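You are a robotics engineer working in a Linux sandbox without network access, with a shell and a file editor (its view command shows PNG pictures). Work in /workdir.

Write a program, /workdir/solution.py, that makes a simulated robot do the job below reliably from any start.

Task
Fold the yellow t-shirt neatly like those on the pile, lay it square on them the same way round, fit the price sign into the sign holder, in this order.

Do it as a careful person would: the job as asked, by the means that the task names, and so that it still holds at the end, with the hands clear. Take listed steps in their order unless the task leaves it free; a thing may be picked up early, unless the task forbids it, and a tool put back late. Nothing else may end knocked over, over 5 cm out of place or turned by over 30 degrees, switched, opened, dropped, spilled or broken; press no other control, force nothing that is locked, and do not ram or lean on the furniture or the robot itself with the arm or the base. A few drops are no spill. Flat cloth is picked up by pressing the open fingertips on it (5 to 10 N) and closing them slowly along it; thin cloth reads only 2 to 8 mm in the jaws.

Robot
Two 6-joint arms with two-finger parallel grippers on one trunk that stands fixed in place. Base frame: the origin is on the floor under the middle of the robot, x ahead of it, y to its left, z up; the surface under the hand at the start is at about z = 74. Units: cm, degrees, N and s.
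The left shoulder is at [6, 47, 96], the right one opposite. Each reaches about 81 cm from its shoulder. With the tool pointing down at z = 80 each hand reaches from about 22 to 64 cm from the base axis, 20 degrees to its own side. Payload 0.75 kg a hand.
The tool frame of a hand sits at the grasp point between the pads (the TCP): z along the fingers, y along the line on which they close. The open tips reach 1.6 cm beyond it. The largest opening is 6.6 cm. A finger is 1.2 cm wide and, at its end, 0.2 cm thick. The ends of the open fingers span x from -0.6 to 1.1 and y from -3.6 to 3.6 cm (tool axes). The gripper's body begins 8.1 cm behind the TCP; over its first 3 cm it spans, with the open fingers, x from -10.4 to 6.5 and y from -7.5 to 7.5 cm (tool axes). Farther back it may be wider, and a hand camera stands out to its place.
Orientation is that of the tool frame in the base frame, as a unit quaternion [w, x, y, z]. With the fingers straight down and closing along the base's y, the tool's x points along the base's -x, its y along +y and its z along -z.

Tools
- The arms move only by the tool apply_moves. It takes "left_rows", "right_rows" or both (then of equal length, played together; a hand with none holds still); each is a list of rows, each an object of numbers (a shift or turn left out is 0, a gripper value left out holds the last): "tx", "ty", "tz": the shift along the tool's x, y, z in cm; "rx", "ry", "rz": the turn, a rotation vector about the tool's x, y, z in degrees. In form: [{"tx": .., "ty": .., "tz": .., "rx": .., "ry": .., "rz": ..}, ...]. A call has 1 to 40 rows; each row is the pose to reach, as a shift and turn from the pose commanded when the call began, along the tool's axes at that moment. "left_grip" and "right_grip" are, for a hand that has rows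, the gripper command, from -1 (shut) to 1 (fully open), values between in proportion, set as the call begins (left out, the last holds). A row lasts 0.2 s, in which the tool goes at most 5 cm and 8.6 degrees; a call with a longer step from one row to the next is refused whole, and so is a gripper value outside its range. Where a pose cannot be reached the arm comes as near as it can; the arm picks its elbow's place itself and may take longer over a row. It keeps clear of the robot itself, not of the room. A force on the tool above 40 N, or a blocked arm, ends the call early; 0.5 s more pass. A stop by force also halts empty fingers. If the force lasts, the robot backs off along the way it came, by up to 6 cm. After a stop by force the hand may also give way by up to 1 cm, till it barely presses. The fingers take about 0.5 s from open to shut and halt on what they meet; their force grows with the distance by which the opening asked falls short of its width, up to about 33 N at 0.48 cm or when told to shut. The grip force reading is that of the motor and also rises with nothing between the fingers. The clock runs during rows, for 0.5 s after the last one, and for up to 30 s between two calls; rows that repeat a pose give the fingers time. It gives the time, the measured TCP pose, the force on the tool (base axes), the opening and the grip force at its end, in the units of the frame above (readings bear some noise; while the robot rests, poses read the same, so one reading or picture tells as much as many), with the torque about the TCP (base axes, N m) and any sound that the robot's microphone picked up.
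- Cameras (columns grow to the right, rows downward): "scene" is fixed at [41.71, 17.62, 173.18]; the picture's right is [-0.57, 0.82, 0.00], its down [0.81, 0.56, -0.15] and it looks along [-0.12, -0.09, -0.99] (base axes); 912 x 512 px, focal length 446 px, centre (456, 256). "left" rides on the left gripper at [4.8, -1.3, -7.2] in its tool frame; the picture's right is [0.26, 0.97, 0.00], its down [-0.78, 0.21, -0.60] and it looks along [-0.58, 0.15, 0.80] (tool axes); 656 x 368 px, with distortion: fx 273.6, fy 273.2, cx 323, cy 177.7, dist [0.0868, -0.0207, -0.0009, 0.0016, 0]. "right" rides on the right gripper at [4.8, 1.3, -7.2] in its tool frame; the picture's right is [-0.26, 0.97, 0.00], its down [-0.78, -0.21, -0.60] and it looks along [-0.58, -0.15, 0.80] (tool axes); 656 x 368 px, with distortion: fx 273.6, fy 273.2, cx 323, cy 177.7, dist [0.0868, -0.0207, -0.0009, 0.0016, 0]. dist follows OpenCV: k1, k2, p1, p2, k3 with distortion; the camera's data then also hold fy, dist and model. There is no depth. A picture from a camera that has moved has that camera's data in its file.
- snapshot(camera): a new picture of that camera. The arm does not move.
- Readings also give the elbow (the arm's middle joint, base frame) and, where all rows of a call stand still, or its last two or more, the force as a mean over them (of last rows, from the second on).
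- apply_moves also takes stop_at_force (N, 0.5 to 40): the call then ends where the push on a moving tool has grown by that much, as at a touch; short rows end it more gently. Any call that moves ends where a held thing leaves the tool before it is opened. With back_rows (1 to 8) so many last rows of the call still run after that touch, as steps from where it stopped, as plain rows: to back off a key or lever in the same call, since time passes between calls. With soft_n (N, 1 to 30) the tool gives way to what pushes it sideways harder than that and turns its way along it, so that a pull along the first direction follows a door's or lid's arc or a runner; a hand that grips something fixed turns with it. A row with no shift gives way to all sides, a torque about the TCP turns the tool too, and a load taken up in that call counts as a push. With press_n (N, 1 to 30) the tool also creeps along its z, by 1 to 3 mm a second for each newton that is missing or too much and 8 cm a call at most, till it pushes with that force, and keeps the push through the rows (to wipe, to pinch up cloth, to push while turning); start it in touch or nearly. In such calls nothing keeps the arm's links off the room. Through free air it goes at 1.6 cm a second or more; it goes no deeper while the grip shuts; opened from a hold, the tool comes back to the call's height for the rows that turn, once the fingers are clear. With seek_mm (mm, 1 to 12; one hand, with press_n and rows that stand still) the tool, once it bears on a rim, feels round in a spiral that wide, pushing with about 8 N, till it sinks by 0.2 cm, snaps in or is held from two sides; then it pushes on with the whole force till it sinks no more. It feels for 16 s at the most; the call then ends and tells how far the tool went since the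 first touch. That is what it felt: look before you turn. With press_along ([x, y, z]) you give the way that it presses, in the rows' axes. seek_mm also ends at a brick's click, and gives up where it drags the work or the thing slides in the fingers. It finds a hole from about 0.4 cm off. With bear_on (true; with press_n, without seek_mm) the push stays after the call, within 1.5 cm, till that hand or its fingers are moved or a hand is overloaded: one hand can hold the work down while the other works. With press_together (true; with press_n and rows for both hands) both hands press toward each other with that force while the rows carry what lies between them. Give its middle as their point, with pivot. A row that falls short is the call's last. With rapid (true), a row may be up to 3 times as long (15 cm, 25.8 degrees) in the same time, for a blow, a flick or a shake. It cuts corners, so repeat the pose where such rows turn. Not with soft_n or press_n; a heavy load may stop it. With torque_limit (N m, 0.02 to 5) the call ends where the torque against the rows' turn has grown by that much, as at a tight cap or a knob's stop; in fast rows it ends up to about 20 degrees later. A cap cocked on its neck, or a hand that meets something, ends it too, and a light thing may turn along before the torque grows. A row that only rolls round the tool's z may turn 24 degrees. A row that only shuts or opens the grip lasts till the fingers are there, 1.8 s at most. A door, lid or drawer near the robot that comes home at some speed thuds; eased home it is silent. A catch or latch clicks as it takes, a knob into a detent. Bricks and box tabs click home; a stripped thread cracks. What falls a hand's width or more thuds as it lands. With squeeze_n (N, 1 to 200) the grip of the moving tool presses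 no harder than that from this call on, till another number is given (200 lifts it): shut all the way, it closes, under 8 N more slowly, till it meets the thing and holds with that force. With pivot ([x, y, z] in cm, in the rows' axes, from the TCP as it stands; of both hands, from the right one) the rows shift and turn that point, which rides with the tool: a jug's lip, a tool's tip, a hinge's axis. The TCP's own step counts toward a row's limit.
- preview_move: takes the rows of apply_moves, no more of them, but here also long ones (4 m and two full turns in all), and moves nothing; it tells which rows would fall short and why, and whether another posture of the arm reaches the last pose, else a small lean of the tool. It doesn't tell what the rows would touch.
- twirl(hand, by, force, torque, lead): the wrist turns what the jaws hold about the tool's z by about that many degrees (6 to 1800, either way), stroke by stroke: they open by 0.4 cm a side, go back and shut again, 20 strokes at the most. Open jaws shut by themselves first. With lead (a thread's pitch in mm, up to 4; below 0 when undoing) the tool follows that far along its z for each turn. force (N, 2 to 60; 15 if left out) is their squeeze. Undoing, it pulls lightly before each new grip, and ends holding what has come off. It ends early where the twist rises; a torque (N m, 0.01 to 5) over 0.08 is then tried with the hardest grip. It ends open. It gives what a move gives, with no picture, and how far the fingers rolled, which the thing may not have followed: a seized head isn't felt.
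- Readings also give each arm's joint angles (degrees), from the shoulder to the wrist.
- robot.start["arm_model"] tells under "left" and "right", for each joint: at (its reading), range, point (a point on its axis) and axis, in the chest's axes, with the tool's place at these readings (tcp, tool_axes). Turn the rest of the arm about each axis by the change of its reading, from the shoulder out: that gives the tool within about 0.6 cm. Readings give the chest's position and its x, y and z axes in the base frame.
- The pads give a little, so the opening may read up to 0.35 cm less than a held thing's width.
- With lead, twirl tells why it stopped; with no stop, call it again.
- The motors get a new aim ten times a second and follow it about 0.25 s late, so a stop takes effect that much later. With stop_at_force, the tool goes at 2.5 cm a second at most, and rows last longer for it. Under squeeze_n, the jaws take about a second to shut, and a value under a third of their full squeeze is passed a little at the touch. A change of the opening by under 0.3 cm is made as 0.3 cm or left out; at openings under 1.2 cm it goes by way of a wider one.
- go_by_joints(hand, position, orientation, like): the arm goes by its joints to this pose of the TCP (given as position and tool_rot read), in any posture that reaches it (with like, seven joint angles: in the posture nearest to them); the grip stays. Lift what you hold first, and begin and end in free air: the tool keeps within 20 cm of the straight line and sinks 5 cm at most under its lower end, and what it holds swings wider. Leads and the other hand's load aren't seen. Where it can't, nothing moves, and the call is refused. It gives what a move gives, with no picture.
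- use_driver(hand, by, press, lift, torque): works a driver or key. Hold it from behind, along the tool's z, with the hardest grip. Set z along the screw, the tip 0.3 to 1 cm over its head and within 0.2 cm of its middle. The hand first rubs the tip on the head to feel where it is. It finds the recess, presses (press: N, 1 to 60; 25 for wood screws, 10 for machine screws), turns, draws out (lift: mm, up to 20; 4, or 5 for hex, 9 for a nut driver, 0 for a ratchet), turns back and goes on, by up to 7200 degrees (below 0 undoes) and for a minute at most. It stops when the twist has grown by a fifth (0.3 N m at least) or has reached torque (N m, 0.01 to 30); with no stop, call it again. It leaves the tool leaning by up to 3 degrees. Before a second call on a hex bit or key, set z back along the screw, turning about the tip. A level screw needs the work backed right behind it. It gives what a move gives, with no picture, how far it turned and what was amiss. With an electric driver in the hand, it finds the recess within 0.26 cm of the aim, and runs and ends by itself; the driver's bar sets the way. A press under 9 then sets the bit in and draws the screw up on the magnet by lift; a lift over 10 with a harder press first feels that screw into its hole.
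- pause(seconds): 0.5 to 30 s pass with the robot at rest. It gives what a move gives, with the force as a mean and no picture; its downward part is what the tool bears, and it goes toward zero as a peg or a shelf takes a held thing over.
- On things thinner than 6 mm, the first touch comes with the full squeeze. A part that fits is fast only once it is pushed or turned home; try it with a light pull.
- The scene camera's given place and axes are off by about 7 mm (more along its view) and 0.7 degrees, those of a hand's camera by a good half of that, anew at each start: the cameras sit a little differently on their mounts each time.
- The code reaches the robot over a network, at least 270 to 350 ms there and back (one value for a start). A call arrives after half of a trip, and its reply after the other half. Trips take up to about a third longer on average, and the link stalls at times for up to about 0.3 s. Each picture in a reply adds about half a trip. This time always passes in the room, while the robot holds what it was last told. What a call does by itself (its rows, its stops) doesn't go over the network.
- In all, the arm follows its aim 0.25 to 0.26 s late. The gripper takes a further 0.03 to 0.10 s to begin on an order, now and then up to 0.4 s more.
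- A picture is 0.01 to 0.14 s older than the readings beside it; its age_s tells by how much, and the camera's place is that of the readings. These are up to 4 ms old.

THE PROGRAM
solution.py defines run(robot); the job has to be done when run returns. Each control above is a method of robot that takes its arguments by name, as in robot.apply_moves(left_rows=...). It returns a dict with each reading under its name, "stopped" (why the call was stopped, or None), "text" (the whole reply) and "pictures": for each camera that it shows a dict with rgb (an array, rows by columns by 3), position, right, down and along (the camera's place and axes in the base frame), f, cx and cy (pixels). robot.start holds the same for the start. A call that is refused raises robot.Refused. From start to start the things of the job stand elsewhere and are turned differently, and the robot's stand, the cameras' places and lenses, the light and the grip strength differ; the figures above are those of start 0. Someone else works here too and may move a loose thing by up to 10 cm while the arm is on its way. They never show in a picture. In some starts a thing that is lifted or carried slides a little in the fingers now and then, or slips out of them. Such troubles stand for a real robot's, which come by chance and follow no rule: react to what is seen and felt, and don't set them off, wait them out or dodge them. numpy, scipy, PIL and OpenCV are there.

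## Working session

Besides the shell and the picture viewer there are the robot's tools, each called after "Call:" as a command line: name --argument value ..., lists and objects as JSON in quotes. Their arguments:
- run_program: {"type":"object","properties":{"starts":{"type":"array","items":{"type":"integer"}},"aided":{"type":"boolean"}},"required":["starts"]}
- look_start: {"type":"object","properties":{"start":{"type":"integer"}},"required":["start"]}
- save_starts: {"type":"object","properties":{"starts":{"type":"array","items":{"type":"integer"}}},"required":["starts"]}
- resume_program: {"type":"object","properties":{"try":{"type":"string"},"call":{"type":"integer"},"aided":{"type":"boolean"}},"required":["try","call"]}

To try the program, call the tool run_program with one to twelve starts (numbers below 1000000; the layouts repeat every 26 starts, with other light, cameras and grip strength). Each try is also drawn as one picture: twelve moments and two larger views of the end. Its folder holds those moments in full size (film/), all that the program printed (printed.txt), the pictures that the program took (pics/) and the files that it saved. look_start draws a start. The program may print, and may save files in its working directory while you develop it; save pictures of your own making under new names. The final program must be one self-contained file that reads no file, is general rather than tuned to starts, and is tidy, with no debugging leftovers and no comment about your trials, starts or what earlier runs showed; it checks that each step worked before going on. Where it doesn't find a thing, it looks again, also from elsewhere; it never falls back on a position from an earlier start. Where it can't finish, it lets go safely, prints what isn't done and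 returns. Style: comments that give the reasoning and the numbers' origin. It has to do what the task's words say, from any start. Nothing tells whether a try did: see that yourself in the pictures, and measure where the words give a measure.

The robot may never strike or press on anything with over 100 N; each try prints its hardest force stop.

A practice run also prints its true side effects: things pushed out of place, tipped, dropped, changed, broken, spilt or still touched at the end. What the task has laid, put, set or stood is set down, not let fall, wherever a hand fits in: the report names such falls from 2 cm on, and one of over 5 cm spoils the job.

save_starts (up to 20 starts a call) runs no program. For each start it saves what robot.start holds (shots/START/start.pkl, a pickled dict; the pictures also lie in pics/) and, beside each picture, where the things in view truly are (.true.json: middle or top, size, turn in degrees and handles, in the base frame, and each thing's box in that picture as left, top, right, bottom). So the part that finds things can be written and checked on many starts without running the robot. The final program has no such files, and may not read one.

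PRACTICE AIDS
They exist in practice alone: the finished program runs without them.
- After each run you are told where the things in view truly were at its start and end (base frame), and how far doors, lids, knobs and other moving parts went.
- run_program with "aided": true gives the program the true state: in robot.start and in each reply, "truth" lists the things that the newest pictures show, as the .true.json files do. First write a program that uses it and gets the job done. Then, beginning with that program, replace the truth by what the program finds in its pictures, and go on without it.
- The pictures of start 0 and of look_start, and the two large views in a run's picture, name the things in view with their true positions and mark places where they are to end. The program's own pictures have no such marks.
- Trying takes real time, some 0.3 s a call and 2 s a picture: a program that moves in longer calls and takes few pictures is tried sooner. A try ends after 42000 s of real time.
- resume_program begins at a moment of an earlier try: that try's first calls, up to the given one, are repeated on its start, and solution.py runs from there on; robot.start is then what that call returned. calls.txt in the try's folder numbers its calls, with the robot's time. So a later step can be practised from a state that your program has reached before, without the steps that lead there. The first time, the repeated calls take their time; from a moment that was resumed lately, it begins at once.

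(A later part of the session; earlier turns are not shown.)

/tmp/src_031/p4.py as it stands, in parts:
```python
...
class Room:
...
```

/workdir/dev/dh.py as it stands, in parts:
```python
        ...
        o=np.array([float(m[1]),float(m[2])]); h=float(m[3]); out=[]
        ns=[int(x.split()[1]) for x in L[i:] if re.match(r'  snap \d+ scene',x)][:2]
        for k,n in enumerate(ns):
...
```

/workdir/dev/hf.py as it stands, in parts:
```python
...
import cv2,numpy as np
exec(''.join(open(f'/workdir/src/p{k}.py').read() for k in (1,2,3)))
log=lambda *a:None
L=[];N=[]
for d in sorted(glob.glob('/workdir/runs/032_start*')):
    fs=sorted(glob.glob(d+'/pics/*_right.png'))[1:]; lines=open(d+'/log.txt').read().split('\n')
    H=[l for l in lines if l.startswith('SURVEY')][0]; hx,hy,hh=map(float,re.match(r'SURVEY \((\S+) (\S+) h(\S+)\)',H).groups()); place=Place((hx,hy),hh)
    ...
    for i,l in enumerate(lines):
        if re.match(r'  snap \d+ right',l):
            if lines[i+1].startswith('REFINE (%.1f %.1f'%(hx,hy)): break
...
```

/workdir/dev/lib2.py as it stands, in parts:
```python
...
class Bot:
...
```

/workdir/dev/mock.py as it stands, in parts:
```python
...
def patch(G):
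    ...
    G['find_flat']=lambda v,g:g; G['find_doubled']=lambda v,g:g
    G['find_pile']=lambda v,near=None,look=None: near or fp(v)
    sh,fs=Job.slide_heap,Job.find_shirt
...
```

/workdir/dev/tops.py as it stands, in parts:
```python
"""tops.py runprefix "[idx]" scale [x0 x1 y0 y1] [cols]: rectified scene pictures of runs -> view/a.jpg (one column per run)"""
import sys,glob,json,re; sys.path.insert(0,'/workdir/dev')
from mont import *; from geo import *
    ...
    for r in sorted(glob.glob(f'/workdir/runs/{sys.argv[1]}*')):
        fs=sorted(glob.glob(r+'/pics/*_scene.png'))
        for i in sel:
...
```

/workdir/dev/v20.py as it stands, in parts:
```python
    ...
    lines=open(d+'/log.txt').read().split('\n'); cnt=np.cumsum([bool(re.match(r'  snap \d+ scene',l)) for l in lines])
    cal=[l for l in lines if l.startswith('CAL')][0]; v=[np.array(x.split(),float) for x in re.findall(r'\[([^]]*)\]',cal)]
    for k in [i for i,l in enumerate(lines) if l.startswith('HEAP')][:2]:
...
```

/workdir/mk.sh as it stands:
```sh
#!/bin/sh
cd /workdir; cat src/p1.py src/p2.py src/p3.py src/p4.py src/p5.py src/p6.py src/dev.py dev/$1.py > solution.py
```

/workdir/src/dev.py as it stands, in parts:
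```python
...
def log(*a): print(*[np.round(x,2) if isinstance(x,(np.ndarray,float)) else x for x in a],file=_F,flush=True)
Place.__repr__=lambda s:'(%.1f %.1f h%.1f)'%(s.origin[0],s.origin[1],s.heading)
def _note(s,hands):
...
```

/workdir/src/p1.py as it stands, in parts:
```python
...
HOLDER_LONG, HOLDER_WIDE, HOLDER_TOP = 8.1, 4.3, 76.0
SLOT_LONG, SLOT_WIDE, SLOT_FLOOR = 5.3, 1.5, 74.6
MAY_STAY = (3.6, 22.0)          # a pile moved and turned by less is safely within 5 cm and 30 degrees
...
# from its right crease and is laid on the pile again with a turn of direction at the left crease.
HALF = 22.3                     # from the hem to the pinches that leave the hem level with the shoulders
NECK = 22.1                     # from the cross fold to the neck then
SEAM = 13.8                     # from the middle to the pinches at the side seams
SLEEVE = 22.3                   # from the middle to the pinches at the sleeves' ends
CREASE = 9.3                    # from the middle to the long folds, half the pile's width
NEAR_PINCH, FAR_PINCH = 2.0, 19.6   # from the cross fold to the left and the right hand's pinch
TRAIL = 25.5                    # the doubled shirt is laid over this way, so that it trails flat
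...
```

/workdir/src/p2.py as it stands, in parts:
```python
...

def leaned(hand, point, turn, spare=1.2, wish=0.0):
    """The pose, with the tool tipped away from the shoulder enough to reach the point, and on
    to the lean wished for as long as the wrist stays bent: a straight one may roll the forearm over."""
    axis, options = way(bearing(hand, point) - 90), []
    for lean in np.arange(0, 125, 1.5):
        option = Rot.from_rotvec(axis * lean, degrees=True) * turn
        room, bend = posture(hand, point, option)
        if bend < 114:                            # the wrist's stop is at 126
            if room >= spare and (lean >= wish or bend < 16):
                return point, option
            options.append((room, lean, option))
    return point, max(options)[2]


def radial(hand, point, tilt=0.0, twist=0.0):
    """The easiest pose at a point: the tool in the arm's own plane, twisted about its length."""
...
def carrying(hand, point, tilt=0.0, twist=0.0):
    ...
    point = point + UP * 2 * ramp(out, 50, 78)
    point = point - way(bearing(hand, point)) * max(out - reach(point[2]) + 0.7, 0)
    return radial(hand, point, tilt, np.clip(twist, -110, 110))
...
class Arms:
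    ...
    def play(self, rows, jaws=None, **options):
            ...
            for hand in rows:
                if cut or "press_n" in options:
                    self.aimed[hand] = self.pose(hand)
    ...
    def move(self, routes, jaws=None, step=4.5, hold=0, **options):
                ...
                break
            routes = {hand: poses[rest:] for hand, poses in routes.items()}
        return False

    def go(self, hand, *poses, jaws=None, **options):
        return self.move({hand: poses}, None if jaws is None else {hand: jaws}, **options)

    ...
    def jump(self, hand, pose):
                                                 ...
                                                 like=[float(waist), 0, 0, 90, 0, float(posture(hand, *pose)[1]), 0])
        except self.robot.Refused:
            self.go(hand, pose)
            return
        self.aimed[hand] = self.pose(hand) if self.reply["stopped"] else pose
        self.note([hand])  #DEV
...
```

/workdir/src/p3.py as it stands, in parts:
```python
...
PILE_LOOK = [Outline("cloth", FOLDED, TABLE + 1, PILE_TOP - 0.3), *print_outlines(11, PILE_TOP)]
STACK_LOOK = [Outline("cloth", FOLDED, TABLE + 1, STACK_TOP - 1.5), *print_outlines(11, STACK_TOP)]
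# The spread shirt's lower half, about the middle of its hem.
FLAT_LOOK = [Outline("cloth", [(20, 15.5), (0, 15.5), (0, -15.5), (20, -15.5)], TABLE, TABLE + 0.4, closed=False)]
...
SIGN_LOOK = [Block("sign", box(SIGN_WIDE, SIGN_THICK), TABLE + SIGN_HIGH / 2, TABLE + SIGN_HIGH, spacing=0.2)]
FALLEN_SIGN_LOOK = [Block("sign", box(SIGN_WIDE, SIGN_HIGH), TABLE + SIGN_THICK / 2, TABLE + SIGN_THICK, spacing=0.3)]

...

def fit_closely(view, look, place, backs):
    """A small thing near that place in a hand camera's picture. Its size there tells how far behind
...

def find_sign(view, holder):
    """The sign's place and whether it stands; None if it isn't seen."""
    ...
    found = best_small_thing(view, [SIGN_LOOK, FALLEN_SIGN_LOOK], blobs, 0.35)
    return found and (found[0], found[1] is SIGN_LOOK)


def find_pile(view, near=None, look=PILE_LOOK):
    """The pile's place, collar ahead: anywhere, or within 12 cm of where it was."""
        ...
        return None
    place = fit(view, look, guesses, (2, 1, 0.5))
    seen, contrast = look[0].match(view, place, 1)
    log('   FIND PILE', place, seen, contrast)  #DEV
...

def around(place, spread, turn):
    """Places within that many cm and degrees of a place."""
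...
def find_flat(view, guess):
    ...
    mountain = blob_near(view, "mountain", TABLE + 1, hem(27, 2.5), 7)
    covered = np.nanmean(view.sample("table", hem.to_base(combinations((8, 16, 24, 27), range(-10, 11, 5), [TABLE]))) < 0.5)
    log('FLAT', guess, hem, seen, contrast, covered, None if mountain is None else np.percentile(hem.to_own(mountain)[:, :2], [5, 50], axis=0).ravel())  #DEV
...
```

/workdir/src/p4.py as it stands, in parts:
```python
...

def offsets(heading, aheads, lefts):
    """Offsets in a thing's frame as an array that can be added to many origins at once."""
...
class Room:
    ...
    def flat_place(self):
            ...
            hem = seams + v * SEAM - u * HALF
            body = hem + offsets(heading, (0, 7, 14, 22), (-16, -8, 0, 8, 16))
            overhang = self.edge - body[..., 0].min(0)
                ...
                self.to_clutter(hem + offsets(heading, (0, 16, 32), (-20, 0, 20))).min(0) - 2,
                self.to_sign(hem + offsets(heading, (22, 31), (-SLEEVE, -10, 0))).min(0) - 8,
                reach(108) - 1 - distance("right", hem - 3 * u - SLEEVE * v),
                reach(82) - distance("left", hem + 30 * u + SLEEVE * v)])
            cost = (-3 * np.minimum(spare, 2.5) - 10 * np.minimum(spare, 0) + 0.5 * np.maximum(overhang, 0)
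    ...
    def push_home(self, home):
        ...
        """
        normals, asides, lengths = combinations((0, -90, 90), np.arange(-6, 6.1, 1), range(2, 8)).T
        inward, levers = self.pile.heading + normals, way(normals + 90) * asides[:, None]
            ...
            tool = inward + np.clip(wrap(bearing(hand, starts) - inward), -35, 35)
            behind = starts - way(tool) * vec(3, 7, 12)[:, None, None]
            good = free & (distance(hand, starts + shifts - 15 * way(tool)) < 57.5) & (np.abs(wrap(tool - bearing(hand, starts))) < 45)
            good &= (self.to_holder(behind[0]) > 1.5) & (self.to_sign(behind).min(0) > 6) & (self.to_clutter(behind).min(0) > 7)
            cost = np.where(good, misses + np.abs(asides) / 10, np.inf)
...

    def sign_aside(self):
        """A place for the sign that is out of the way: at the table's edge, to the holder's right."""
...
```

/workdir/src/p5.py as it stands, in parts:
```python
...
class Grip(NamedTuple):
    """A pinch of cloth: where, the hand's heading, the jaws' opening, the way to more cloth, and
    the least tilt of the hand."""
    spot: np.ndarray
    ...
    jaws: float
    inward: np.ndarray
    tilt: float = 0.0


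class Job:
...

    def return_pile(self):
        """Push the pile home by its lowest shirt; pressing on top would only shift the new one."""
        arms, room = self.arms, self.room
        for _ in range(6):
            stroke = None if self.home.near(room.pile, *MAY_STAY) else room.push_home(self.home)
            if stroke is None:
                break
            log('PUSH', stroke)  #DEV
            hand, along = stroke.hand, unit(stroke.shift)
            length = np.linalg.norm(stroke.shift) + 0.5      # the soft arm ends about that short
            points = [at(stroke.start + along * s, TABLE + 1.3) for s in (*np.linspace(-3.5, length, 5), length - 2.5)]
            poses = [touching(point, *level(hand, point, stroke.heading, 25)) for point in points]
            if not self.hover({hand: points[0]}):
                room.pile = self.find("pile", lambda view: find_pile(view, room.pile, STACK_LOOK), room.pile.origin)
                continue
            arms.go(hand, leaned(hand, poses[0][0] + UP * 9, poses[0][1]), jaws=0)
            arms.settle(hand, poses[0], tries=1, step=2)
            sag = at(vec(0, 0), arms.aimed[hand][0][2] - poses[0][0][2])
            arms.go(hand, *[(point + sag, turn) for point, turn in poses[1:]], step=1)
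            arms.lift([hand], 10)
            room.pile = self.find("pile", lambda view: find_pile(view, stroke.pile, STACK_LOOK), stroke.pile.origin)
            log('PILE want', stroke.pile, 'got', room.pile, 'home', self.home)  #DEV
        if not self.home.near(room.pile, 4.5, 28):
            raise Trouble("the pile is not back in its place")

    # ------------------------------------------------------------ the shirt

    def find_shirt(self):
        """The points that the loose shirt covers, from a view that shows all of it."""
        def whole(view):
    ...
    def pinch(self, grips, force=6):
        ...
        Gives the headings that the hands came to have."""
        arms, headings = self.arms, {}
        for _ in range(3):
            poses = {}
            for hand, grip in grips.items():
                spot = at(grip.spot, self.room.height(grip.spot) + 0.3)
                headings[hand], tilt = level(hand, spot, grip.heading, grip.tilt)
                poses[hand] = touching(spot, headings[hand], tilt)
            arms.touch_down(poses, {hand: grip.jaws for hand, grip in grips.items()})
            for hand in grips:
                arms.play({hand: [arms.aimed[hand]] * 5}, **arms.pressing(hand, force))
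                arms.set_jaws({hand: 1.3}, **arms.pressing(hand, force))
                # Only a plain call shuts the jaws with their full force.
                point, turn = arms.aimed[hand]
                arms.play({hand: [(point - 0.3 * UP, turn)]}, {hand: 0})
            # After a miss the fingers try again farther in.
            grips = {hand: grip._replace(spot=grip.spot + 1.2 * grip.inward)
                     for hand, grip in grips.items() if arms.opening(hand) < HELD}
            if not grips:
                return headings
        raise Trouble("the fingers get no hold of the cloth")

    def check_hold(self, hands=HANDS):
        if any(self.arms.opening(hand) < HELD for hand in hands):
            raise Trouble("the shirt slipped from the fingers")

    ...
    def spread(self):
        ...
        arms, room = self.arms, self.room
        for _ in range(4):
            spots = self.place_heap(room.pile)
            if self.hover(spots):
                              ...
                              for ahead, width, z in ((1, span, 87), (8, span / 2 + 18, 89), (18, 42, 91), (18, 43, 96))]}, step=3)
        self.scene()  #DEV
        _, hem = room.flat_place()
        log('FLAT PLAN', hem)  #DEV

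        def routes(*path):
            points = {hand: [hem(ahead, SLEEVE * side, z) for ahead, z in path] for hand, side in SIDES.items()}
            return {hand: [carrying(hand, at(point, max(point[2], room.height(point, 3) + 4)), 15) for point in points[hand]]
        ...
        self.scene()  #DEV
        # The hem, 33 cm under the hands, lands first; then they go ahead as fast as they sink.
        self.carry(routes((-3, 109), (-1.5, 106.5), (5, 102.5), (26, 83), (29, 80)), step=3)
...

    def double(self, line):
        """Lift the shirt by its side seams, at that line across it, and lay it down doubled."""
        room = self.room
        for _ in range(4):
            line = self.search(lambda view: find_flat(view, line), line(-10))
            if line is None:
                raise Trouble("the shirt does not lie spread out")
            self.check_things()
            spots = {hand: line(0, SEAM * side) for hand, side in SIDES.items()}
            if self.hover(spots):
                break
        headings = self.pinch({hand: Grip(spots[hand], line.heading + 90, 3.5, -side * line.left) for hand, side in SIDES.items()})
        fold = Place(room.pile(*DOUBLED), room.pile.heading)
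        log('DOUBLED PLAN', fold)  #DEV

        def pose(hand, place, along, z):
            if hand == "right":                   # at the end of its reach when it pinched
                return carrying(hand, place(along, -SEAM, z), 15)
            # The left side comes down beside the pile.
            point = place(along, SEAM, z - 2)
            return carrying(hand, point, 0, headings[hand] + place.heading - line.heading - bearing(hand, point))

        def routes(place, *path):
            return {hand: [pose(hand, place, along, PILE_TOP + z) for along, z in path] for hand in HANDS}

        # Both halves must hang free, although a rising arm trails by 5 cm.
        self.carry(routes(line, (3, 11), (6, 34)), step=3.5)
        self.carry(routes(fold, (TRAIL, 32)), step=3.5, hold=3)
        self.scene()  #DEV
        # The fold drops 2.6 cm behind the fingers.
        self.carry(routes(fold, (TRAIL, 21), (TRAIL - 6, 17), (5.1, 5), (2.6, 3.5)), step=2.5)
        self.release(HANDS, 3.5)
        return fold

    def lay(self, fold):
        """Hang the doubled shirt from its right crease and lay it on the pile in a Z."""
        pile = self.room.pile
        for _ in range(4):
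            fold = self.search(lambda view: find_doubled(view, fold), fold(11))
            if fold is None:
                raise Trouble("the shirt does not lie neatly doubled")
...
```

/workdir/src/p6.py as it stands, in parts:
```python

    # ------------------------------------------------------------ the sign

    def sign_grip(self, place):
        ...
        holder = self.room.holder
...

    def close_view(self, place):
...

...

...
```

View /workdir/view/a.jpg

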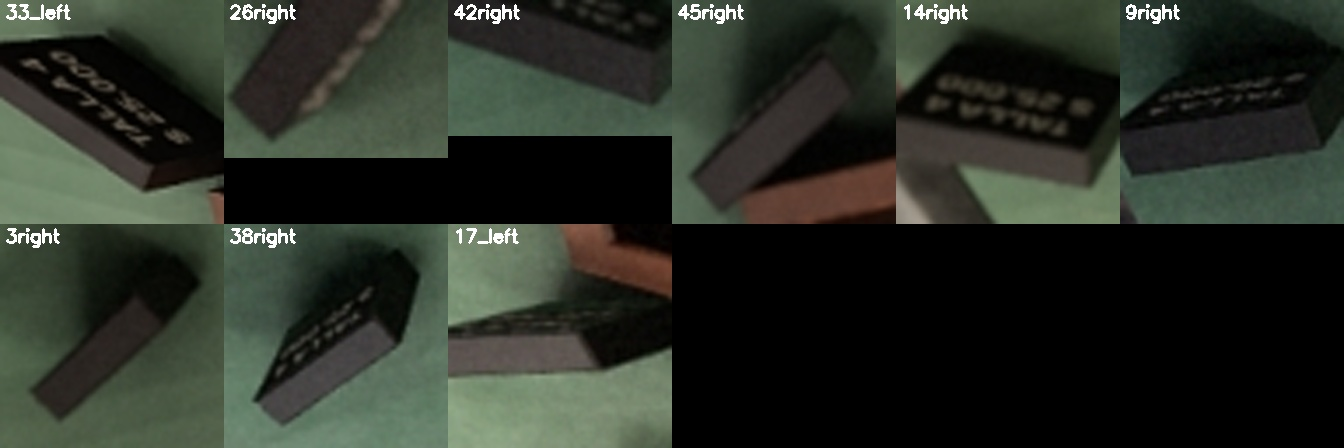

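```bash
cd /workdir && cp -r src /tmp/src_032 && python3 - <<'E'
import re
def sub(f,a,b,n=1):
    s=open(f).read(); assert s.count(a)>=1,(f,a[:50]); open(f,'w').write(s.replace(a,b,n))
def between(f,a,b,new):
    s=open(f).read(); i=s.index(a); j=s.index(b,i) if b else len(s); open(f,'w').write(s[:i]+new+s[j:])
# p1
sub('src/p1.py',"HALF = 22.3 ","HALF = 22.6 ")
sub('src/p1.py',"NECK = 22.1 ","NECK = 21.8 ")
sub('src/p1.py',"NEAR_PINCH, FAR_PINCH = 2.0, 19.6","NEAR_PINCH, FAR_PINCH = 2.0, 18.6")
sub('src/p1.py',"SLOT_LONG, SLOT_WIDE, SLOT_FLOOR = 5.3, 1.5, 74.6","SLOT_FLOOR = 74.6")
sub('src/p1.py',"CREASE = 9.3 ","SPREAD_FROM = (-1.0, -2.5)      # the hands' line, about the hem: it lands that much ahead and to the left\nCREASE = 9.3 ")
# p2
between('src/p2.py','def leaned(','def radial(','''def leaned(hand, point, turn, spare=1.2, wish=0.0):
    """The pose, with the tool tipped away from the shoulder enough to reach the point, and on
    to the lean wished for, as long as the wrist stays bent: a straight one may roll the forearm over."""
    axis = way(bearing(hand, point) - 90)
    for lean in np.arange(0, 125, 1.5):
        option = Rot.from_rotvec(axis * lean, degrees=True) * turn
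        room, bend = posture(hand, point, option)
        if bend < 15 or (bend < 114 and room >= spare and lean >= wish):     # the wrist's stop is at 126
            break
    return point, option


''')
sub('src/p2.py',"reach(point[2]) + 0.7, 0)","reach(point[2]) + 1, 0)")
sub('src/p2.py','''        for _ in range(4):
            rows = self.cut_up(routes, step, False)''','''        for attempt in range(5):
            rows = self.cut_up(routes, step, False)''')
sub('src/p2.py','''            routes = {hand: poses[rest:] for hand, poses in routes.items()}
''','''            routes = {hand: poses[rest:] for hand, poses in routes.items()}
            for hand, poses in routes.items():
                if attempt and f"{hand} hand out of reach" in self.reply["text"] and poses[0][0][2] > 87:
                    self.jump(hand, poses[0])
''')
sub('src/p2.py','''        except self.robot.Refused:
            self.go(hand, pose)
            return
''','''        except self.robot.Refused:
            self.play(self.cut_up({hand: [pose]}, 4.5, True))
            return
''')
sub('src/p2.py','''if cut or "press_n" in options:''','''if cut or "press_n" in options or "soft_n" in options:''')
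# p3
sub('src/p3.py','''STACK_LOOK = [Outline("cloth", FOLDED, TABLE + 1, STACK_TOP - 1.5), *print_outlines(11, STACK_TOP)]
''','''PACKET_LOOK = print_outlines(11, STACK_TOP)
''')
sub('src/p3.py','''FALLEN_SIGN_LOOK =''','''SEATED_SIGN_LOOK = [Block("sign", box(SIGN_WIDE, SIGN_THICK), SLOT_FLOOR + SIGN_HIGH - 1, SLOT_FLOOR + SIGN_HIGH, spacing=0.2)]
FALLEN_SIGN_LOOK =''')
between('src/p3.py','def fit_closely(','def find_sign(','''def fit_closely(view, look, place):
    """A small thing near that place in a hand camera's picture, or None. Its size there tells how
    far behind its given place the camera is."""
    guesses = [Place(place(ahead, left), place.heading) for ahead in np.arange(-2, 2.1) for left in np.arange(-2, 2.1, 0.5)]
    found = []
    for back in np.arange(-1, 2.6, 0.5):
        moved = copy.copy(view)
        moved.position = view.position - back * view.axes[2]
        place = fit(moved, look, guesses, (0.6, 0.3, 0.15))
        seen, contrast = look[0].match(moved, place, 0.3)
        if seen > 0.5 and contrast > 0.28:
            found.append((contrast, back, place))
    log('CLOSE', sorted(found)[-1:])  #DEV
    return max(found)[2] if found else None


def top_edge(view, lying):
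    """The fallen sign's place, headed to its top edge: its pale text lies nearer to that."""
    own = combinations(*[np.arange(-2.1, 2.11, 0.05)] * 2, [TABLE + SIGN_THICK])
    light = np.nan_to_num(view.sample("light", lying.to_base(own)), nan=-9)
    text = own[light > (np.median(light) + np.percentile(light, 98)) / 2].mean(0)
    log('TEXT', lying, text)  #DEV
    return Place(lying.origin, lying.heading + nearest_turn(0, heading_of(text), 90))


''')
sub('src/p3.py','''    return found and (found[0], found[1] is SIGN_LOOK)''','''    return found and (Place(found[0].origin, nearest_turn(found[0].heading, holder.heading)), found[1] is SIGN_LOOK)''')
sub('src/p3.py','def find_pile(view, near=None, look=PILE_LOOK):','def find_pile(view, near=None):')
between('src/p3.py','    place = fit(view, look, guesses, (2, 1, 0.5))\n    seen, contrast = look[0].match(view, place, 1)','def around(','''    place = fit(view, PILE_LOOK, guesses, (2, 1, 0.5))
    seen, contrast = PILE_LOOK[0].match(view, place, 1)
    log('   FIND PILE', place, seen, contrast)  #DEV
    return place if seen > 0.3 and contrast > 0.4 else None


class Likeness:
    """How the pile with the shirt on it looked at a known place, to find it again after a push."""
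    POINTS = combinations(np.arange(-15, 15.1, 0.5), np.arange(-13, 13.1, 0.5), [STACK_TOP - 0.5])

    def __init__(self, view, place):
        self.colours = self.read(view, place)

    def read(self, view, place):
        return np.array([view.sample(colour, place.to_base(self.POINTS)) for colour in ("cloth", "sun", "mountain")])

    def misfit(self, view, x):
        errors = np.sum((self.read(view, Place(x, x[2])) - self.colours) ** 2 * vec(1, 3, 3)[:, None], 0)
        return 1.0 if np.isnan(errors).mean() > 0.65 else np.nanmean(errors)

    def find(self, view, near):
        guesses = ([*guess.origin[:2], guess.heading] for guess in around(near, 12, 18))
        best = min((descend(lambda x: self.misfit(view, x), x, (1, 1, 4))
                    for x in sorted(guesses, key=lambda x: self.misfit(view, x))[:4]), key=lambda result: result.fun)
        log('   LIKENESS', best.x, best.fun)  #DEV
        return Place(best.x, best.x[2]) if best.fun < 0.12 else None


''')
sub('src/p3.py','''np.nanmean(view.sample("table", hem.to_base(combinations((8, 16, 24, 27), range(-10, 11, 5), [TABLE]))) < 0.5)''','''1 - np.mean(view.sample("table", hem.to_base(combinations((8, 16, 24, 27), range(-10, 11, 5), [TABLE]))) > 0.5)''')
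# p4
sub('src/p4.py','''                self.to_sign(hem + offsets(heading, (22, 31), (-SLEEVE, -10, 0))).min(0) - 8,
                reach(108) - 1 - distance("right", hem - 3 * u - SLEEVE * v),
                reach(82) - distance("left", hem + 30 * u + SLEEVE * v)])''','''                self.to_sign(hands + offsets(heading, (22, 31), (-SLEEVE, -10, 0))).min(0) - 7,
                reach(108) - 1 - distance("right", hands - 3 * u - SLEEVE * v),
                reach(82) - distance("left", hands + 30 * u + SLEEVE * v)])''')
sub('src/p4.py','''            body = hem + offsets(heading, (0, 7, 14, 22)''','''            hands = hem + u * SPREAD_FROM[0] + v * SPREAD_FROM[1]
            body = hem + offsets(heading, (0, 7, 14, 22)''')
sub('src/p4.py',"np.arange(-6, 6.1, 1), range(2, 8))","np.arange(-7, 7.1, 1), range(2, 8))")
sub('src/p4.py','''            good &= (self.to_holder(behind[0]) > 1.5) & (self.to_sign(behind).min(0) > 6) & (self.to_clutter(behind).min(0) > 7)''','''            good &= (self.to_holder(behind[:2]).min(0) > 1.8) & (self.to_sign(behind).min(0) > 5) & (self.to_clutter(behind).min(0) > 6)''')
sub('src/p4.py','''            behind = starts - way(tool) * vec(3, 7, 12)[:, None, None]''','''            behind = starts - RUN_UP * way(inward) - way(tool) * vec(0, 2, 5, 9)[:, None, None]''')
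sub('src/p4.py','''def offsets(heading''','''RUN_UP = 2.8                    # a push starts this far from the pile, clear of the shirt's edge


def offsets(heading''')
# p5
between('src/p5.py','    def return_pile(self):','    # ------------------------------------------------------------ the shirt','''    def return_pile(self):
        """Push the pile home by its lowest shirt; pressing on top would only shift the new one."""
        arms, room = self.arms, self.room
        if self.home.near(room.pile, *MAY_STAY):
            return
        rim = room.pile.to_base(Likeness.POINTS)
        stack = self.find("pile", lambda view: Likeness(view, room.pile) if view.sees(rim).mean() > 0.55 else None, room.pile.origin)
        for _ in range(8):
            stroke = None if self.home.near(room.pile, *MAY_STAY) else room.push_home(self.home)
            if stroke is None:
                break
            log('PUSH', stroke)  #DEV
            hand, along = stroke.hand, unit(stroke.shift)
            length = np.linalg.norm(stroke.shift) + 0.5      # the soft arm ends about that short
            points = [at(stroke.start + along * s, TABLE + 1.3) for s in (*np.linspace(-RUN_UP, length, 5), length - 2.5)]
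            poses = [touching(point, *level(hand, point, stroke.heading, 25)) for point in points]
            if self.hover({hand: points[0]}):
                arms.go(hand, leaned(hand, poses[0][0] + UP * 9, poses[0][1]), jaws=0)
                arms.go(hand, (poses[0][0] + UP * 7 - at(arms.lag(hand), 0), poses[0][1]))
                arms.go(hand, (arms.aimed[hand][0] - UP * 7, poses[0][1]), step=2)
                off = poses[0][0] - arms.pose(hand)[0] + arms.aimed[hand][0] - poses[0][0]
                arms.go(hand, *[(point + off, turn) for point, turn in poses], step=1)
                arms.lift([hand], 10)
            room.pile = self.find("pile", lambda view: stack.find(view, stroke.pile), stroke.pile.origin)
            log('PILE want', stroke.pile, 'got', room.pile, 'home', self.home)  #DEV
        if not self.home.near(room.pile, 4.5, 28):
            raise Trouble("the pile cannot be pushed home")

''')
sub('src/p5.py','off = poses[0][0] - arms.pose(hand)[0] + arms.aimed[hand][0] - poses[0][0]\n                arms.go(hand, *[(point + off, turn)','lag = arms.lag(hand)\n                arms.go(hand, *[(point - lag, turn)')
sub('src/p5.py','''    inward: np.ndarray
    tilt: float = 0.0
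''','''    inward: np.ndarray
    tilt: float = 0.0
    thick: float = HELD
''')
sub('src/p5.py','''the way to more cloth, and
    the least tilt of the hand."""''','''the way to more cloth,
    the least tilt of the hand, and what the jaws read at least when they have all the sheets."""''')
between('src/p5.py','        arms, headings = self.arms, {}\n','    def check_hold(','''        arms, headings = self.arms, {}
        for attempt in range(3):
            poses = {}
            for hand, grip in grips.items():
                spot = at(grip.spot, self.room.height(grip.spot) + 0.3)
                headings[hand], tilt = level(hand, spot, grip.heading, grip.tilt)
                poses[hand] = touching(spot, headings[hand], tilt)
            arms.touch_down(poses, {hand: grip.jaws for hand, grip in grips.items()})
            for hand in grips:
                arms.play({hand: [arms.aimed[hand]] * 5}, **arms.pressing(hand, force))
                arms.set_jaws({hand: 1.3}, **arms.pressing(hand, force))
                # Only a plain call shuts the jaws with their full force.
                point, turn = arms.aimed[hand]
                arms.play({hand: [(point - 0.3 * UP, turn)]}, {hand: 0.35})
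                arms.set_jaws({hand: 0})
            # After a miss the fingers try again farther in.
            grips = {hand: grip._replace(spot=grip.spot + 1.2 * grip.inward)
                     for hand, grip in grips.items() if arms.opening(hand) < (HELD if attempt else grip.thick)}
            if not grips:
                return headings
            arms.set_jaws({hand: grip.jaws for hand, grip in grips.items()})
        raise Trouble("the fingers get no hold of the cloth")

''')
sub('src/p5.py','''        _, hem = room.flat_place()
        log('FLAT PLAN', hem)  #DEV
''','''        _, hem = room.flat_place()
        log('FLAT PLAN', hem)  #DEV
        middle = Place(hem(*SPREAD_FROM), hem.heading)
''')
sub('src/p5.py','points = {hand: [hem(ahead, SLEEVE * side, z)','points = {hand: [middle(ahead, SLEEVE * side, z)')
sub('src/p5.py',"        self.scene()  #DEV\n        # The hem, 33","        # The hem, 33")
between('src/p5.py','    def double(self, line):',None,'''    def double(self, line):
        """Lift the shirt by its side seams, at that line across it, and lay it down doubled."""
        arms, room = self.arms, self.room
        for _ in range(5):
            line = self.search(lambda view: find_flat(view, line), line(-10))
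            if line is None:
                raise Trouble("the shirt does not lie spread out")
            self.check_things()
            spots = {hand: line(0, SEAM * side) for hand, side in SIDES.items()}
            beyond = distance("right", spots["right"]) - 70
            if beyond > 2:
                shift = -line.left * (beyond + 1)
                if self.hover({"left": spots["right"]}):
                    self.tow(spots["right"], spots["right"] + shift)
                    line = Place(line.origin + shift, line.heading)
            elif self.hover(spots):
                break
        headings = self.pinch({hand: Grip(spots[hand], line.heading + 90, 3.5, -side * line.left) for hand, side in SIDES.items()})
        fold = Place(room.pile(*DOUBLED), room.pile.heading)
        log('DOUBLED PLAN', fold)  #DEV

        def pose(hand, point, place=fold):
            # The hands turn with the shirt, lest they curl its sides.
            return carrying(hand, point, 35, headings[hand] + place.heading - line.heading - bearing(hand, point))

        def stages(place, *path):
            # The left side comes down beside the pile.
            return [{hand: place(along, SEAM * side, PILE_TOP + z - 2.5 * (hand == "left")) for hand, side in SIDES.items()}
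                    for along, z in path]

        # Both halves must hang free, although a rising arm trails by 5 cm.
        self.carry({hand: [pose(hand, stage[hand], line) for stage in stages(line, (3, 11), (6, 34))] for hand in HANDS}, step=3.5)
        self.carry({hand: [pose(hand, point)] for hand, point in stages(fold, (TRAIL, 32))[0].items()}, step=3.5, hold=3)
        # The last stretch is level, and the open fingers stroke the fold flat as they leave it.
        self.lead(stages(fold, (TRAIL, 26), (TRAIL, 20), (TRAIL - 6, 16), (12, 9.5), (5.5, 4), (3, 2.3), (0.8, 1.8)), pose)
        self.scene()  #DEV
        arms.set_jaws(dict.fromkeys(HANDS, 2.5))
        arms.move({hand: [(point - 3.5 * fold.ahead + UP, turn)] for hand, (point, turn) in arms.aimed.items()}, step=1.5)
        arms.lift(HANDS, 9, step=3)
        return fold

    def lay(self, fold):
        """Hang the doubled shirt from its right crease and lay it on the pile in a Z."""
        pile = self.room.pile
        for _ in range(4):
            fold = self.search(lambda view: find_doubled(view, fold), fold(11))
            if fold is None:
                raise Trouble("the shirt does not lie neatly doubled")
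            # The left hand's fingers would slide off the pile's end.
            near = max(NEAR_PINCH, -9.2 - pile.to_own(fold.origin)[0])
            spots = {"right": fold(FAR_PINCH, -CREASE), "left": fold(near, -CREASE)}
            if self.hover(spots):
                break
        # The jaws close across the crease, which forms it. Fingers that both rest on the top sheets
        # leave the hem behind; so the right hand is turned till one rests beyond the shoulder.
        headings = self.pinch({"right": Grip(spots["right"], fold.heading + 38, 6, -fold.ahead, 35, 0.37),
                               "left": Grip(spots["left"], fold.heading - 15, 4, fold.ahead, 45)})
        along = {hand: fold.to_own(self.arms.tip(hand))[0] for hand in HANDS}
        log('HELD AT', *[fold.to_own(self.arms.tip(hand)) for hand in HANDS])  #DEV

        def pose(hand, point):
            # A hand that twisted would pleat the cloth.
            return carrying(hand, point, 35 if hand == "right" else 50, headings[hand] - bearing(hand, point))

        def stages(*path):
            # The fold's end hangs lower than the collar's, which the left hand makes up for.
            return [{hand: pile(along[hand] - 10.9, left, PILE_TOP + z + (hand == "left") * min(z / 6, 2.7)) for hand in HANDS}
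                    for left, z in path]

        self.carry({hand: [pose(hand, at(self.arms.pose(hand)[0], PILE_TOP + 13))] for hand in HANDS}, step=2.5, hold=1)
        self.carry({hand: [pose(hand, stage[hand]) for stage in stages((-1, 25), (-5.5, 41))] for hand in HANDS}, step=3.5, hold=2)
        # The left sleeve and flap go down leftward, the front back over them, the right flap under it.
        self.lead(stages((-5.5, 38), (-5.5, 34), (-2, 29.5), (2.3, 25), (7, 20.5), (10.8, 15.7), (10.8, 15.7),
                         (3, 11), (-5, 5), (-7.4, 2.8), (-7.4, 2.8)), pose)
        self.release(HANDS, 2.5)
''')
open('src/p6.py','w').write('''
    # ------------------------------------------------------------ the sign

    def sign_grip(self, place):
        """The tool's turn for a sign at that place: in its plane, tipped just enough for the holder."""
        holder = self.room.holder
        tilt = next((tilt for tilt in range(0, 45, 5) if posture("right", holder(0, 0, 85), aim(holder.heading, tilt))[0] > 1), 45)
        return aim(place.heading, tilt)

    def close_view(self, place):
        """The right hand's view of a place, from where its open fingers frame it."""
        turn = self.sign_grip(place)
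        point, turn = leaned("right", at(place.origin, 84.5) + 2 * unit(at(turn.apply([1, 0, 0]), 0)), turn, 0.5)
        if np.linalg.norm(self.arms.pose("right")[0] - point) > 25:
            self.arms.go("right", leaned("right", at(point, 95), turn))
        self.arms.go("right", leaned("right", point + UP * 3, turn), jaws=6.6)
        self.arms.settle("right", (point, turn), tries=1, step=2, hold=1)
        return self.hand_view("right")

    def straddle(self, place, top):
        """Bring the open fingers down on both sides of an upright sign, 2.2 cm below its top."""
        arms, turn = self.arms, self.sign_grip(place)
        arms.settle("right", (place(0, 0, top + 2.5), turn), tries=1, step=2, jaws=4.5)
        arms.go("right", (arms.aimed["right"][0] - UP * 3.1, turn), step=1.5)
        for _ in range(2):
            arms.go("right", (arms.aimed["right"][0] + 0.8 * (place(0, 0, top - 0.6) - arms.pose("right")[0]), turn), hold=1)

    def holds_sign(self, width=SIGN_THICK):
        return abs(self.arms.opening("right") - width) < 0.45

    def find_sign_again(self):
        room = self.room
        room.sign, room.sign_stands = self.find("sign", lambda view: find_sign(view, room.holder),
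                                                room.sign.origin, room.holder(-10), room.holder(10))
        log('SIGN', room.sign, room.sign_stands)  #DEV

    def pick_sign(self):
        """Take the sign by its top. Gives its place, and its foot and turn in the tool's frame."""
        arms, room = self.arms, self.room
        for _ in range(7):
            view = self.close_view(room.sign)
            sign = fit_closely(view, SIGN_LOOK if room.sign_stands else FALLEN_SIGN_LOOK, room.sign)
            if sign and room.sign_stands:
                self.straddle(sign, TABLE + SIGN_HIGH)
                arms.set_jaws({"right": 0})
                if self.holds_sign():
                    point, turn = arms.pose("right")
                    upright = aim(heading_of(turn.apply([0, 1, 0])) - 90)
                    foot = sign(0, 0, TABLE) - point
                    foot -= upright.apply([0, 1, 0]) * (foot @ upright.apply([0, 1, 0]))     # the jaws centre it
                    # Just clear of the holder, so that it can't fall far.
                    arms.go("right", (arms.aimed["right"][0] + UP * 4.5, turn), step=2.5)
                    if self.holds_sign():
                        return sign, turn.inv().apply(foot), turn.inv() * upright
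                self.release(["right"], 6.6)
            elif sign:
                self.stand_sign_up(top_edge(view, sign))
            self.find_sign_again()
        raise Trouble("the sign cannot be picked up")

    def stand_sign_up(self, lying):
        """Take the fallen sign across its width, and stand it aside with the hand tipped the other
        way. Where the arm has no room for that, the sign is only laid there."""
        arms, room = self.arms, self.room
        goal, options = room.sign_aside(), []
        for tilt, roll in combinations(range(-30, 51, 5), (0, 180)):
            point, turn = touching(lying(1, 0, TABLE + 0.1), lying.heading + 180, tilt)
            pick = (point + UP * max(TABLE + 0.1 - point[2] + TIP * np.cos(np.radians(tilt)), 0), turn * Rot.from_euler("z", roll, degrees=True))
            foot, ease = lying(-SIGN_HIGH / 2, 0, TABLE + SIGN_THICK / 2) - pick[0], room.ease(pick)
            for upright, yaw in combinations((0, 1), range(0, 360, 20)) if ease > 0 else ():
                change = Rot.from_euler("z", yaw, degrees=True) * Rot.from_rotvec(-90 * upright * lying.left, degrees=True)
                put = (goal(0, 0, TABLE + SIGN_THICK / 2 * (1 - upright)) - change.apply(foot), change * pick[1])
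                spare = min(ease, room.ease(put))
                options.append((min(spare, 1.5) + 3 * (upright and spare > 0) - change.magnitude() / 5, len(options), pick, put))
        if not options:
            raise Trouble("the fallen sign lies out of reach")
        score, _, pick, put = max(options)
        log('STAND UP', score, pick[0], pick[1].apply(UP), put[0], put[1].apply(UP))  #DEV
        arms.touch_down({"right": pick}, {"right": 6.6})
        arms.set_jaws({"right": 0})
        if self.holds_sign(SIGN_WIDE):
            arms.go("right", *[leaned("right", at(point, 84), turn, 0.5) for point, turn in (pick, put)], step=3)
            self.set_down(put)
            room.sign = goal
        else:
            self.release(["right"], 6.6)

    def set_down(self, pose):
        """Lower the sign till it rests on the table, with the hand in this pose, and let go."""
        arms = self.arms
        arms.settle("right", (pose[0] + UP * 0.8, pose[1]), tries=1, step=1.5)
        arms.play({"right": [arms.aimed["right"]] * 5}, **arms.pressing("right", 3))
        self.release(["right"], 6.6)

    @staticmethod
    def sign_pose(place, z, grip, lean=Rot.identity()):
        """The tool's pose that puts the held sign's foot at that place and height."""
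        foot, upright = grip
        turn = lean * aim(place.heading) * upright.inv()
        return at(place.origin, z) - turn.apply(foot), turn

    def stand_sign(self, place, grip):
        """Stand the held sign on the table, and see that it stays."""
        self.arms.go("right", self.sign_pose(place, HOLDER_TOP + 2, grip), step=3)
        if self.holds_sign():
            self.set_down(self.sign_pose(place, TABLE, grip))
        self.room.sign = place
        self.find_sign_again()

    def insert_sign(self, slot, grip):
        """Lead the sign into the slot by one corner, which finds it from half a slot's width off.
        True if it has sunk to the slot's floor."""
        arms = self.arms

        def pose(ahead, left, z, lean):
            lean = Rot.from_rotvec(-lean * (10 * slot.left + 7 * slot.ahead), degrees=True)
            return self.sign_pose(Place(slot(ahead, left), slot.heading), z, grip, lean)

        arms.settle("right", pose(0.5, -0.6, HOLDER_TOP + 1.3, 1), tries=2, step=3)
        if not self.holds_sign():
            return False
        arms.play({"right": [arms.aimed["right"]] * 8}, **arms.pressing("right", 4))
        for ahead, left, lean in ((0.5, 0.7, 1), (-0.3, 0.4, 1), (0, 0, 0)):
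            point, turn = pose(ahead, left, 0, lean)
            arms.go("right", (at(point, arms.aimed["right"][0][2]), turn), step=0.2, hold=4, **arms.pressing("right", 4))
        arms.play({"right": [arms.aimed["right"]] * 5}, **arms.pressing("right", 8))
        point, turn = arms.pose("right")
        log('FOOT', point + turn.apply(grip[0]))  #DEV
        seated = self.holds_sign() and (point + turn.apply(grip[0]))[2] < (SLOT_FLOOR + HOLDER_TOP) / 2
        # The soft arm has been bent against the slot's side, and would spring back on letting go.
        arms.play({"right": [arms.aimed["right"]] * 8}, soft_n=1)
        return seated

    def sign_is_upright(self, slot):
        """Look at the sign in its holder, and right it if it leans in the slot's play.
        False if it isn't there."""
        for _ in range(3):
            view = self.close_view(slot)
            slot, top = fit_closely(view, HOLDER_LOOK, slot) or slot, fit_closely(view, SEATED_SIGN_LOOK, slot)
            log('SEATED', top and slot.to_own(top.origin))  #DEV
            if top is None:
                return False
            if abs(slot.to_own(top.origin)[1]) < 0.55:
                return True
            self.straddle(slot, SLOT_FLOOR + SIGN_HIGH)
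            self.arms.set_jaws({"right": SIGN_THICK + 0.2})
            self.release(["right"], 6.6)
        raise Trouble("the sign leans in its holder")

    def fit_sign(self):
        arms, room = self.arms, self.room
        # After a miss the aim is varied by what the look at the holder may be off.
        for ahead, left in ((0, 0), (0, 0), (0.5, 0.3), (-0.5, -0.3), (0.5, -0.4), (-0.5, 0.4)):
            slot = fit_closely(self.close_view(room.holder), HOLDER_LOOK, room.holder) or room.holder
            sign, *grip = self.pick_sign()
            if self.insert_sign(Place(slot(ahead, left), slot.heading), grip):
                self.release(["right"], 6.6)
                if self.sign_is_upright(slot):
                    return
                self.find_sign_again()
            else:
                arms.lift(["right"], 4, step=2)
                self.stand_sign(sign, grip)
        raise Trouble("the sign does not go into the slot")
''')
sub('src/p4.py','''    def sign_aside(self):''','''    def ease(self, pose):
        """The room to spare (cm; 10 degrees count as 1) for the right hand in a pose near the table."""
        point, turn = pose
        spare, bend = posture("right", point, turn)
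        body = point + turn.apply(combinations((-10.4, -2, 6.5), (-7.5, 0, 7.5), [-8.1]))
        tops = np.where(self.to_pile(body) < 1, STACK_TOP, self.with_things(sign=self.pile).height(body, 1))
        twist = wrap(heading_of(turn.apply([0, 1, 0])) - 90 - bearing("right", point))
        return min(spare - 0.5, (bend - 20) / 10, (114 - bend) / 10, (160 - abs(twist)) / 10,
                   distance("right", point - HAND * turn.apply(UP)) - 22, (body[:, 2] - tops).min() - 0.5)

    def sign_aside(self):''')
E
cat > dev/e24.py <<'E'

def knock(j,k):
    a,s=j.arms,j.room.sign; d=s.left*k
    p=[radial('right',at(s.origin+d*t,z)) for t,z in((-2.5,88),(-2.5,80.3),(2.3,80.3),(2.3,88))]
    a.go('right',p[0],jaws=0); a.settle('right',p[1],tries=1,step=2); l=a.lag('right'); a.go('right',(p[2][0]-l,p[2][1]),step=.7); a.go('right',p[3]); j.find_sign_again()
def main(robot):
    j=Job(robot); j.arms.park(); j.calibrate(); j.survey(); room=j.room
    cost,stroke=room.plan(j.home)
    if room.with_things(sign=room.sign_aside()).plan(j.home)[0]<cost-4:
        j.stand_sign(room.sign_aside(),j.pick_sign()[1:]); cost,stroke=room.plan(j.home)
    if stroke: j.place_heap(stroke.pile)
    j.bring_pile()
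    try:
        hem=j.spread(); fold=j.double(hem); j.lay(fold)
        v=state(j,'laid',room.pile)
    except Trouble as e:
        log('TROUBLE',e); print(e); j.arms.set_jaws(dict.fromkeys(HANDS,4)); j.arms.park()
    try: j.return_pile(); state(j,'home',room.pile)
    except Trouble as e:
        log('TROUBLE',e); print(e)
    j.find_sign_again()
    k=int(abs(j.home.heading)*100)%3-1
    if k: knock(j,k)
    j.fit_sign(); state(j,'end')
E
./mk.sh e24 && sed -i "s/G\['find_pile'\]=lambda v,near=None,look=None: near or fp(v)/G['find_pile']=lambda v,near=None: near or fp(v); G['Likeness'].find=lambda s,v,near: near; G['fit_closely']=lambda v,l,p:p/" dev/mock.py && timeout 500 python3 dev/mock.py 3 19 9 23
```

```text
EXC Trouble('the sign does not go into the slot')
3 ok 466.6 []
EXC Trouble('the sign does not go into the slot')
19 ok 479.1 []
EXC Trouble('the sign does not go into the slot')
9 ok 503.1 []
EXC Trouble('the sign does not go into the slot')
23 ok 518.7 ['GAP 111 0.8 0 2', 'GAP 112 0.6 0 3']
```

```bash
cd /workdir && cat > dev/lk.py <<'E'
"""Likeness + seated check on run 032"""
import sys,glob,re,json,time; sys.path.insert(0,'/workdir/dev')
from tops import load,montage
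import cv2,numpy as np
exec(''.join(open(f'/workdir/src/p{k}.py').read() for k in (1,2,3)))
log=lambda *a:None
Place.__repr__=lambda s:'(%.1f %.1f h%.1f)'%(s.origin[0],s.origin[1],s.heading)
P=lambda s:[Place(np.array(m[:2],float),float(m[2])) for m in re.findall(r'\((\S+) (\S+) h([^)]+)\)',s)]
for d in sorted(glob.glob('/workdir/runs/032_start*')):
    lines=open(d+'/log.txt').read().split('\n'); fs=sorted(glob.glob(d+'/pics/*_scene.png'))
    cnt=np.cumsum([bool(re.match(r'  snap \d+ scene',l)) for l in lines]); off=len(fs)-1-cnt[-1]
    c=[np.array(x.split(),float) for x in re.findall(r'\[([^]]*)\]',[l for l in lines if l.startswith('CAL')][0])]
    V=lambda i:View(load(fs[cnt[i]+off]),c[0],Rot.from_rotvec(c[1],degrees=True))
    out=[d.split('start')[1]]
    k=[i for i,l in enumerate(lines) if l.startswith('STACK')]
    if k:
        p=P(lines[k[0]])[0]; L=Likeness(V(k[0]),p); out.append(p)
        for i in range(k[0],len(lines)):
            if lines[i].startswith('PILE want'):
                t=time.time(); v=V(i); f=L.find(v,P(lines[i])[0]); out+=[f,f and round(L.misfit(v,[*f.origin[:2],f.heading]),3)]
    h=P([l for l in lines if l.startswith('SURVEY')][0])[0]
    v=View(load(sorted(glob.glob(d+'/pics/*_right.png'))[-1]))
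    log=lambda *a:out.append(np.round(a[1][0][:2],2) if a[1] else None)
    s=fit_closely(v,HOLDER_LOOK,h); t=fit_closely(v,SEATED_SIGN_LOOK,s or h); log=lambda *a:None
    print(*out,t and s and s.to_own(t.origin).round(2),re.findall(r'\(.*?\)',[l for l in lines if re.match(r'  snap \d+ right',l)][-1])[:2],flush=True)
E
timeout 560 python3 dev/lk.py
```

```text
Traceback (most recent call last):
  File "/workdir/dev/lk.py", line 21, in <module>
    h=P([l for l in lines if l.startswith('SURVEY')][0])[0]
      ~^^^^^^^^^^^^^^^^^^^^^^^^^^^^^^^^^^^^^^^^^^^^^^^^^
  File "/workdir/dev/lk.py", line 8, in <lambda>
    P=lambda s:[Place(np.array(m[:2],float),float(m[2])) for m in re.findall(r'\((\S+) (\S+) h([^)]+)\)',s)]
                      ~~~~~~~~^^^^^^^^^^^^^
ValueError: could not convert string to float: '(32.5'
```

```bash
cd /workdir && sed -i "s/re.findall(r'\\\\((\\\\S+) (\\\\S+) h/re.findall(r'\\\\(([-0-9.]+) (\\\\S+) h/" dev/lk.py && grep -n "^P=" dev/lk.py && timeout 570 python3 dev/lk.py
```

```text
8:P=lambda s:[Place(np.array(m[:2],float),float(m[2])) for m in re.findall(r'\(([-0-9.]+) (\S+) h([^)]+)\)',s)]
0 (52.6 -4.6 h3.4) (53.1 2.2 h-2.5) 0.022 (53.0 4.4 h0.9) 0.023 [0.72 2.5 ] None None ['([30.7, -7.0, 76.5], -69.0, 0)', '([53.0, 4.0], -5.0)']
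13 [0.69 0.5 ] [ 0.54 -1.  ] [-0.01  0.04  0.  ] ['([38.4, -4.1, 77.1], -91.0, 0)', '([55.8, -8.0], -8.0)']
17 (59.8 -8.2 h-4.8) (60.3 -2.8 h-6.3) 0.013 (67.8 -3.8 h-1.3) 0.018 [0.74 1.5 ] [ 0.6 -1. ] [-0.17 -0.04  0.  ] ['([43.4, -4.1, 77.1], -90.0, 0)', '([66.9, -4.6], -4.0)']
18 [0.59 0.5 ] [ 0.57 -0.5 ] [0.   0.26 0.  ] ['([43.4, 0.8, 77.1], -90.0, 0)', '([56.8, -5.6], -4.0)']
2 (55.3 -7.4 h-2.2) (55.3 -14.4 h-1.7) 0.007 (55.5 -16.8 h9.2) 0.021 [0.75 0.5 ] [ 0.7 -1. ] [0.21 0.09 0.  ] ['([33.4, -19.1, 77.1], -90.0, 0)', '([56.3, -17.1], 14.0)']
20 [0.77 1.  ] [ 0.51 -0.5 ] [-0.07 -0.07  0.  ] ['([33.6, -9.1, 77.1], -91.0, 0)', '([56.8, -5.7], 9.0)']
22 (57.1 -7.0 h-6.3) (61.8 -7.2 h-5.1) 0.011 [0.67 1.  ] [0.62 0.  ] [0.02 1.1  0.  ] ['([38.0, -4.1, 77.1], -90.0, 16)', '([61.0, -7.2], -11.0)']
23 (59.2 -6.2 h6.5) (59.2 -6.2 h6.5) 0.0 (59.5 -9.9 h-2.1) 0.003 [0.76 1.5 ] [0.62 0.  ] [-0.14  0.18  0.  ] ['([43.4, -9.2, 77.1], -91.0, 0)', '([59.3, -10.0], -3.0)']
25 (62.2 -4.8 h10.7) (61.5 -2.3 h13.2) 0.004 [0.63 0.5 ] [ 0.48 -1.  ] [-0.1  -0.18  0.  ] ['([43.5, -4.2, 77.1], -91.0, 0)', '([60.8, -2.9], 12.0)']
5 [0.55 0.5 ] [ 0.62 -0.5 ] [0.02 0.88 0.  ] ['([38.0, 0.8, 77.1], -90.0, 16)', '([57.3, -4.9], 2.0)']
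8 (48.9 -10.1 h8.0) (50.4 -16.9 h8.3) 0.003 [0.72 0.5 ] [ 0.54 -1.  ] [-0.25  0.05  0.  ] ['([33.4, -14.2, 77.1], -90.0, 0)', '([50.5, -16.7], 8.0)']
9 (57.4 -7.0 h4.7) [0.62 0.5 ] [ 0.61 -1.  ] [-0.18  0.7   0.  ] ['([38.1, -4.1, 77.1], -90.0, 14)', '([57.3, -7.3], 3.0)']
```

```bash
cd /workdir && sed -i 's/np.arange(-1, 2.6, 0.5)/np.arange(-1, 3.1, 0.5)/' src/p3.py && sed -i 's/\[1\]) < 0.55:/[1]) < 0.48:/' src/p6.py && ./mk.sh e24 && cd dev && timeout 550 python3 pt4.py "[0,15,17,18,22,23,25]"
```

```text
  3.1   1.1   0 ( 50   4 h  4) 1-> ( 52  -2 h  4) L0.0 R1.2| F  -2.8 ( 35  37 h-40) | D   0.0  a30
 41.0   7.0 S15 ( 68   7 h-20) 1-> ( 56  -7 h -1) L0.0 R3.6| F  -4.4 ( 42  34 h-45) | D   0.0  a29
 32.8   5.4 S17 ( 66  -4 h -5) 1-> ( 58  -7 h -1) L0.7 R2.4| F  -3.2 ( 43  36 h-55) | D   0.0  a29
 52.1  16.9 S18 ( 66   7 h-19) 1-> ( 58  -7 h-11) L0.5 R3.6| F   0.6 ( 42  39 h-55) | D   4.7  a39
 -1.1  -1.1  22 ( 61  -5 h -7) 1-> ( 58  -5 h -7) L1.1 R0.0| F  -4.8 ( 43  36 h-60) | D   0.0  a36
 28.6   6.2 S23 ( 66 -11 h  4) 1-> ( 59  -7 h -1) L0.9 R2.4| F  -2.8 ( 44  36 h-60) | D   0.0  a29
 35.8  35.8  25 ( 63  -2 h 25) 2-> ( 60  -3 h 17) L14.4 R0.0| F  -3.2 ( 43  36 h-55) | D   1.7  a13
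```

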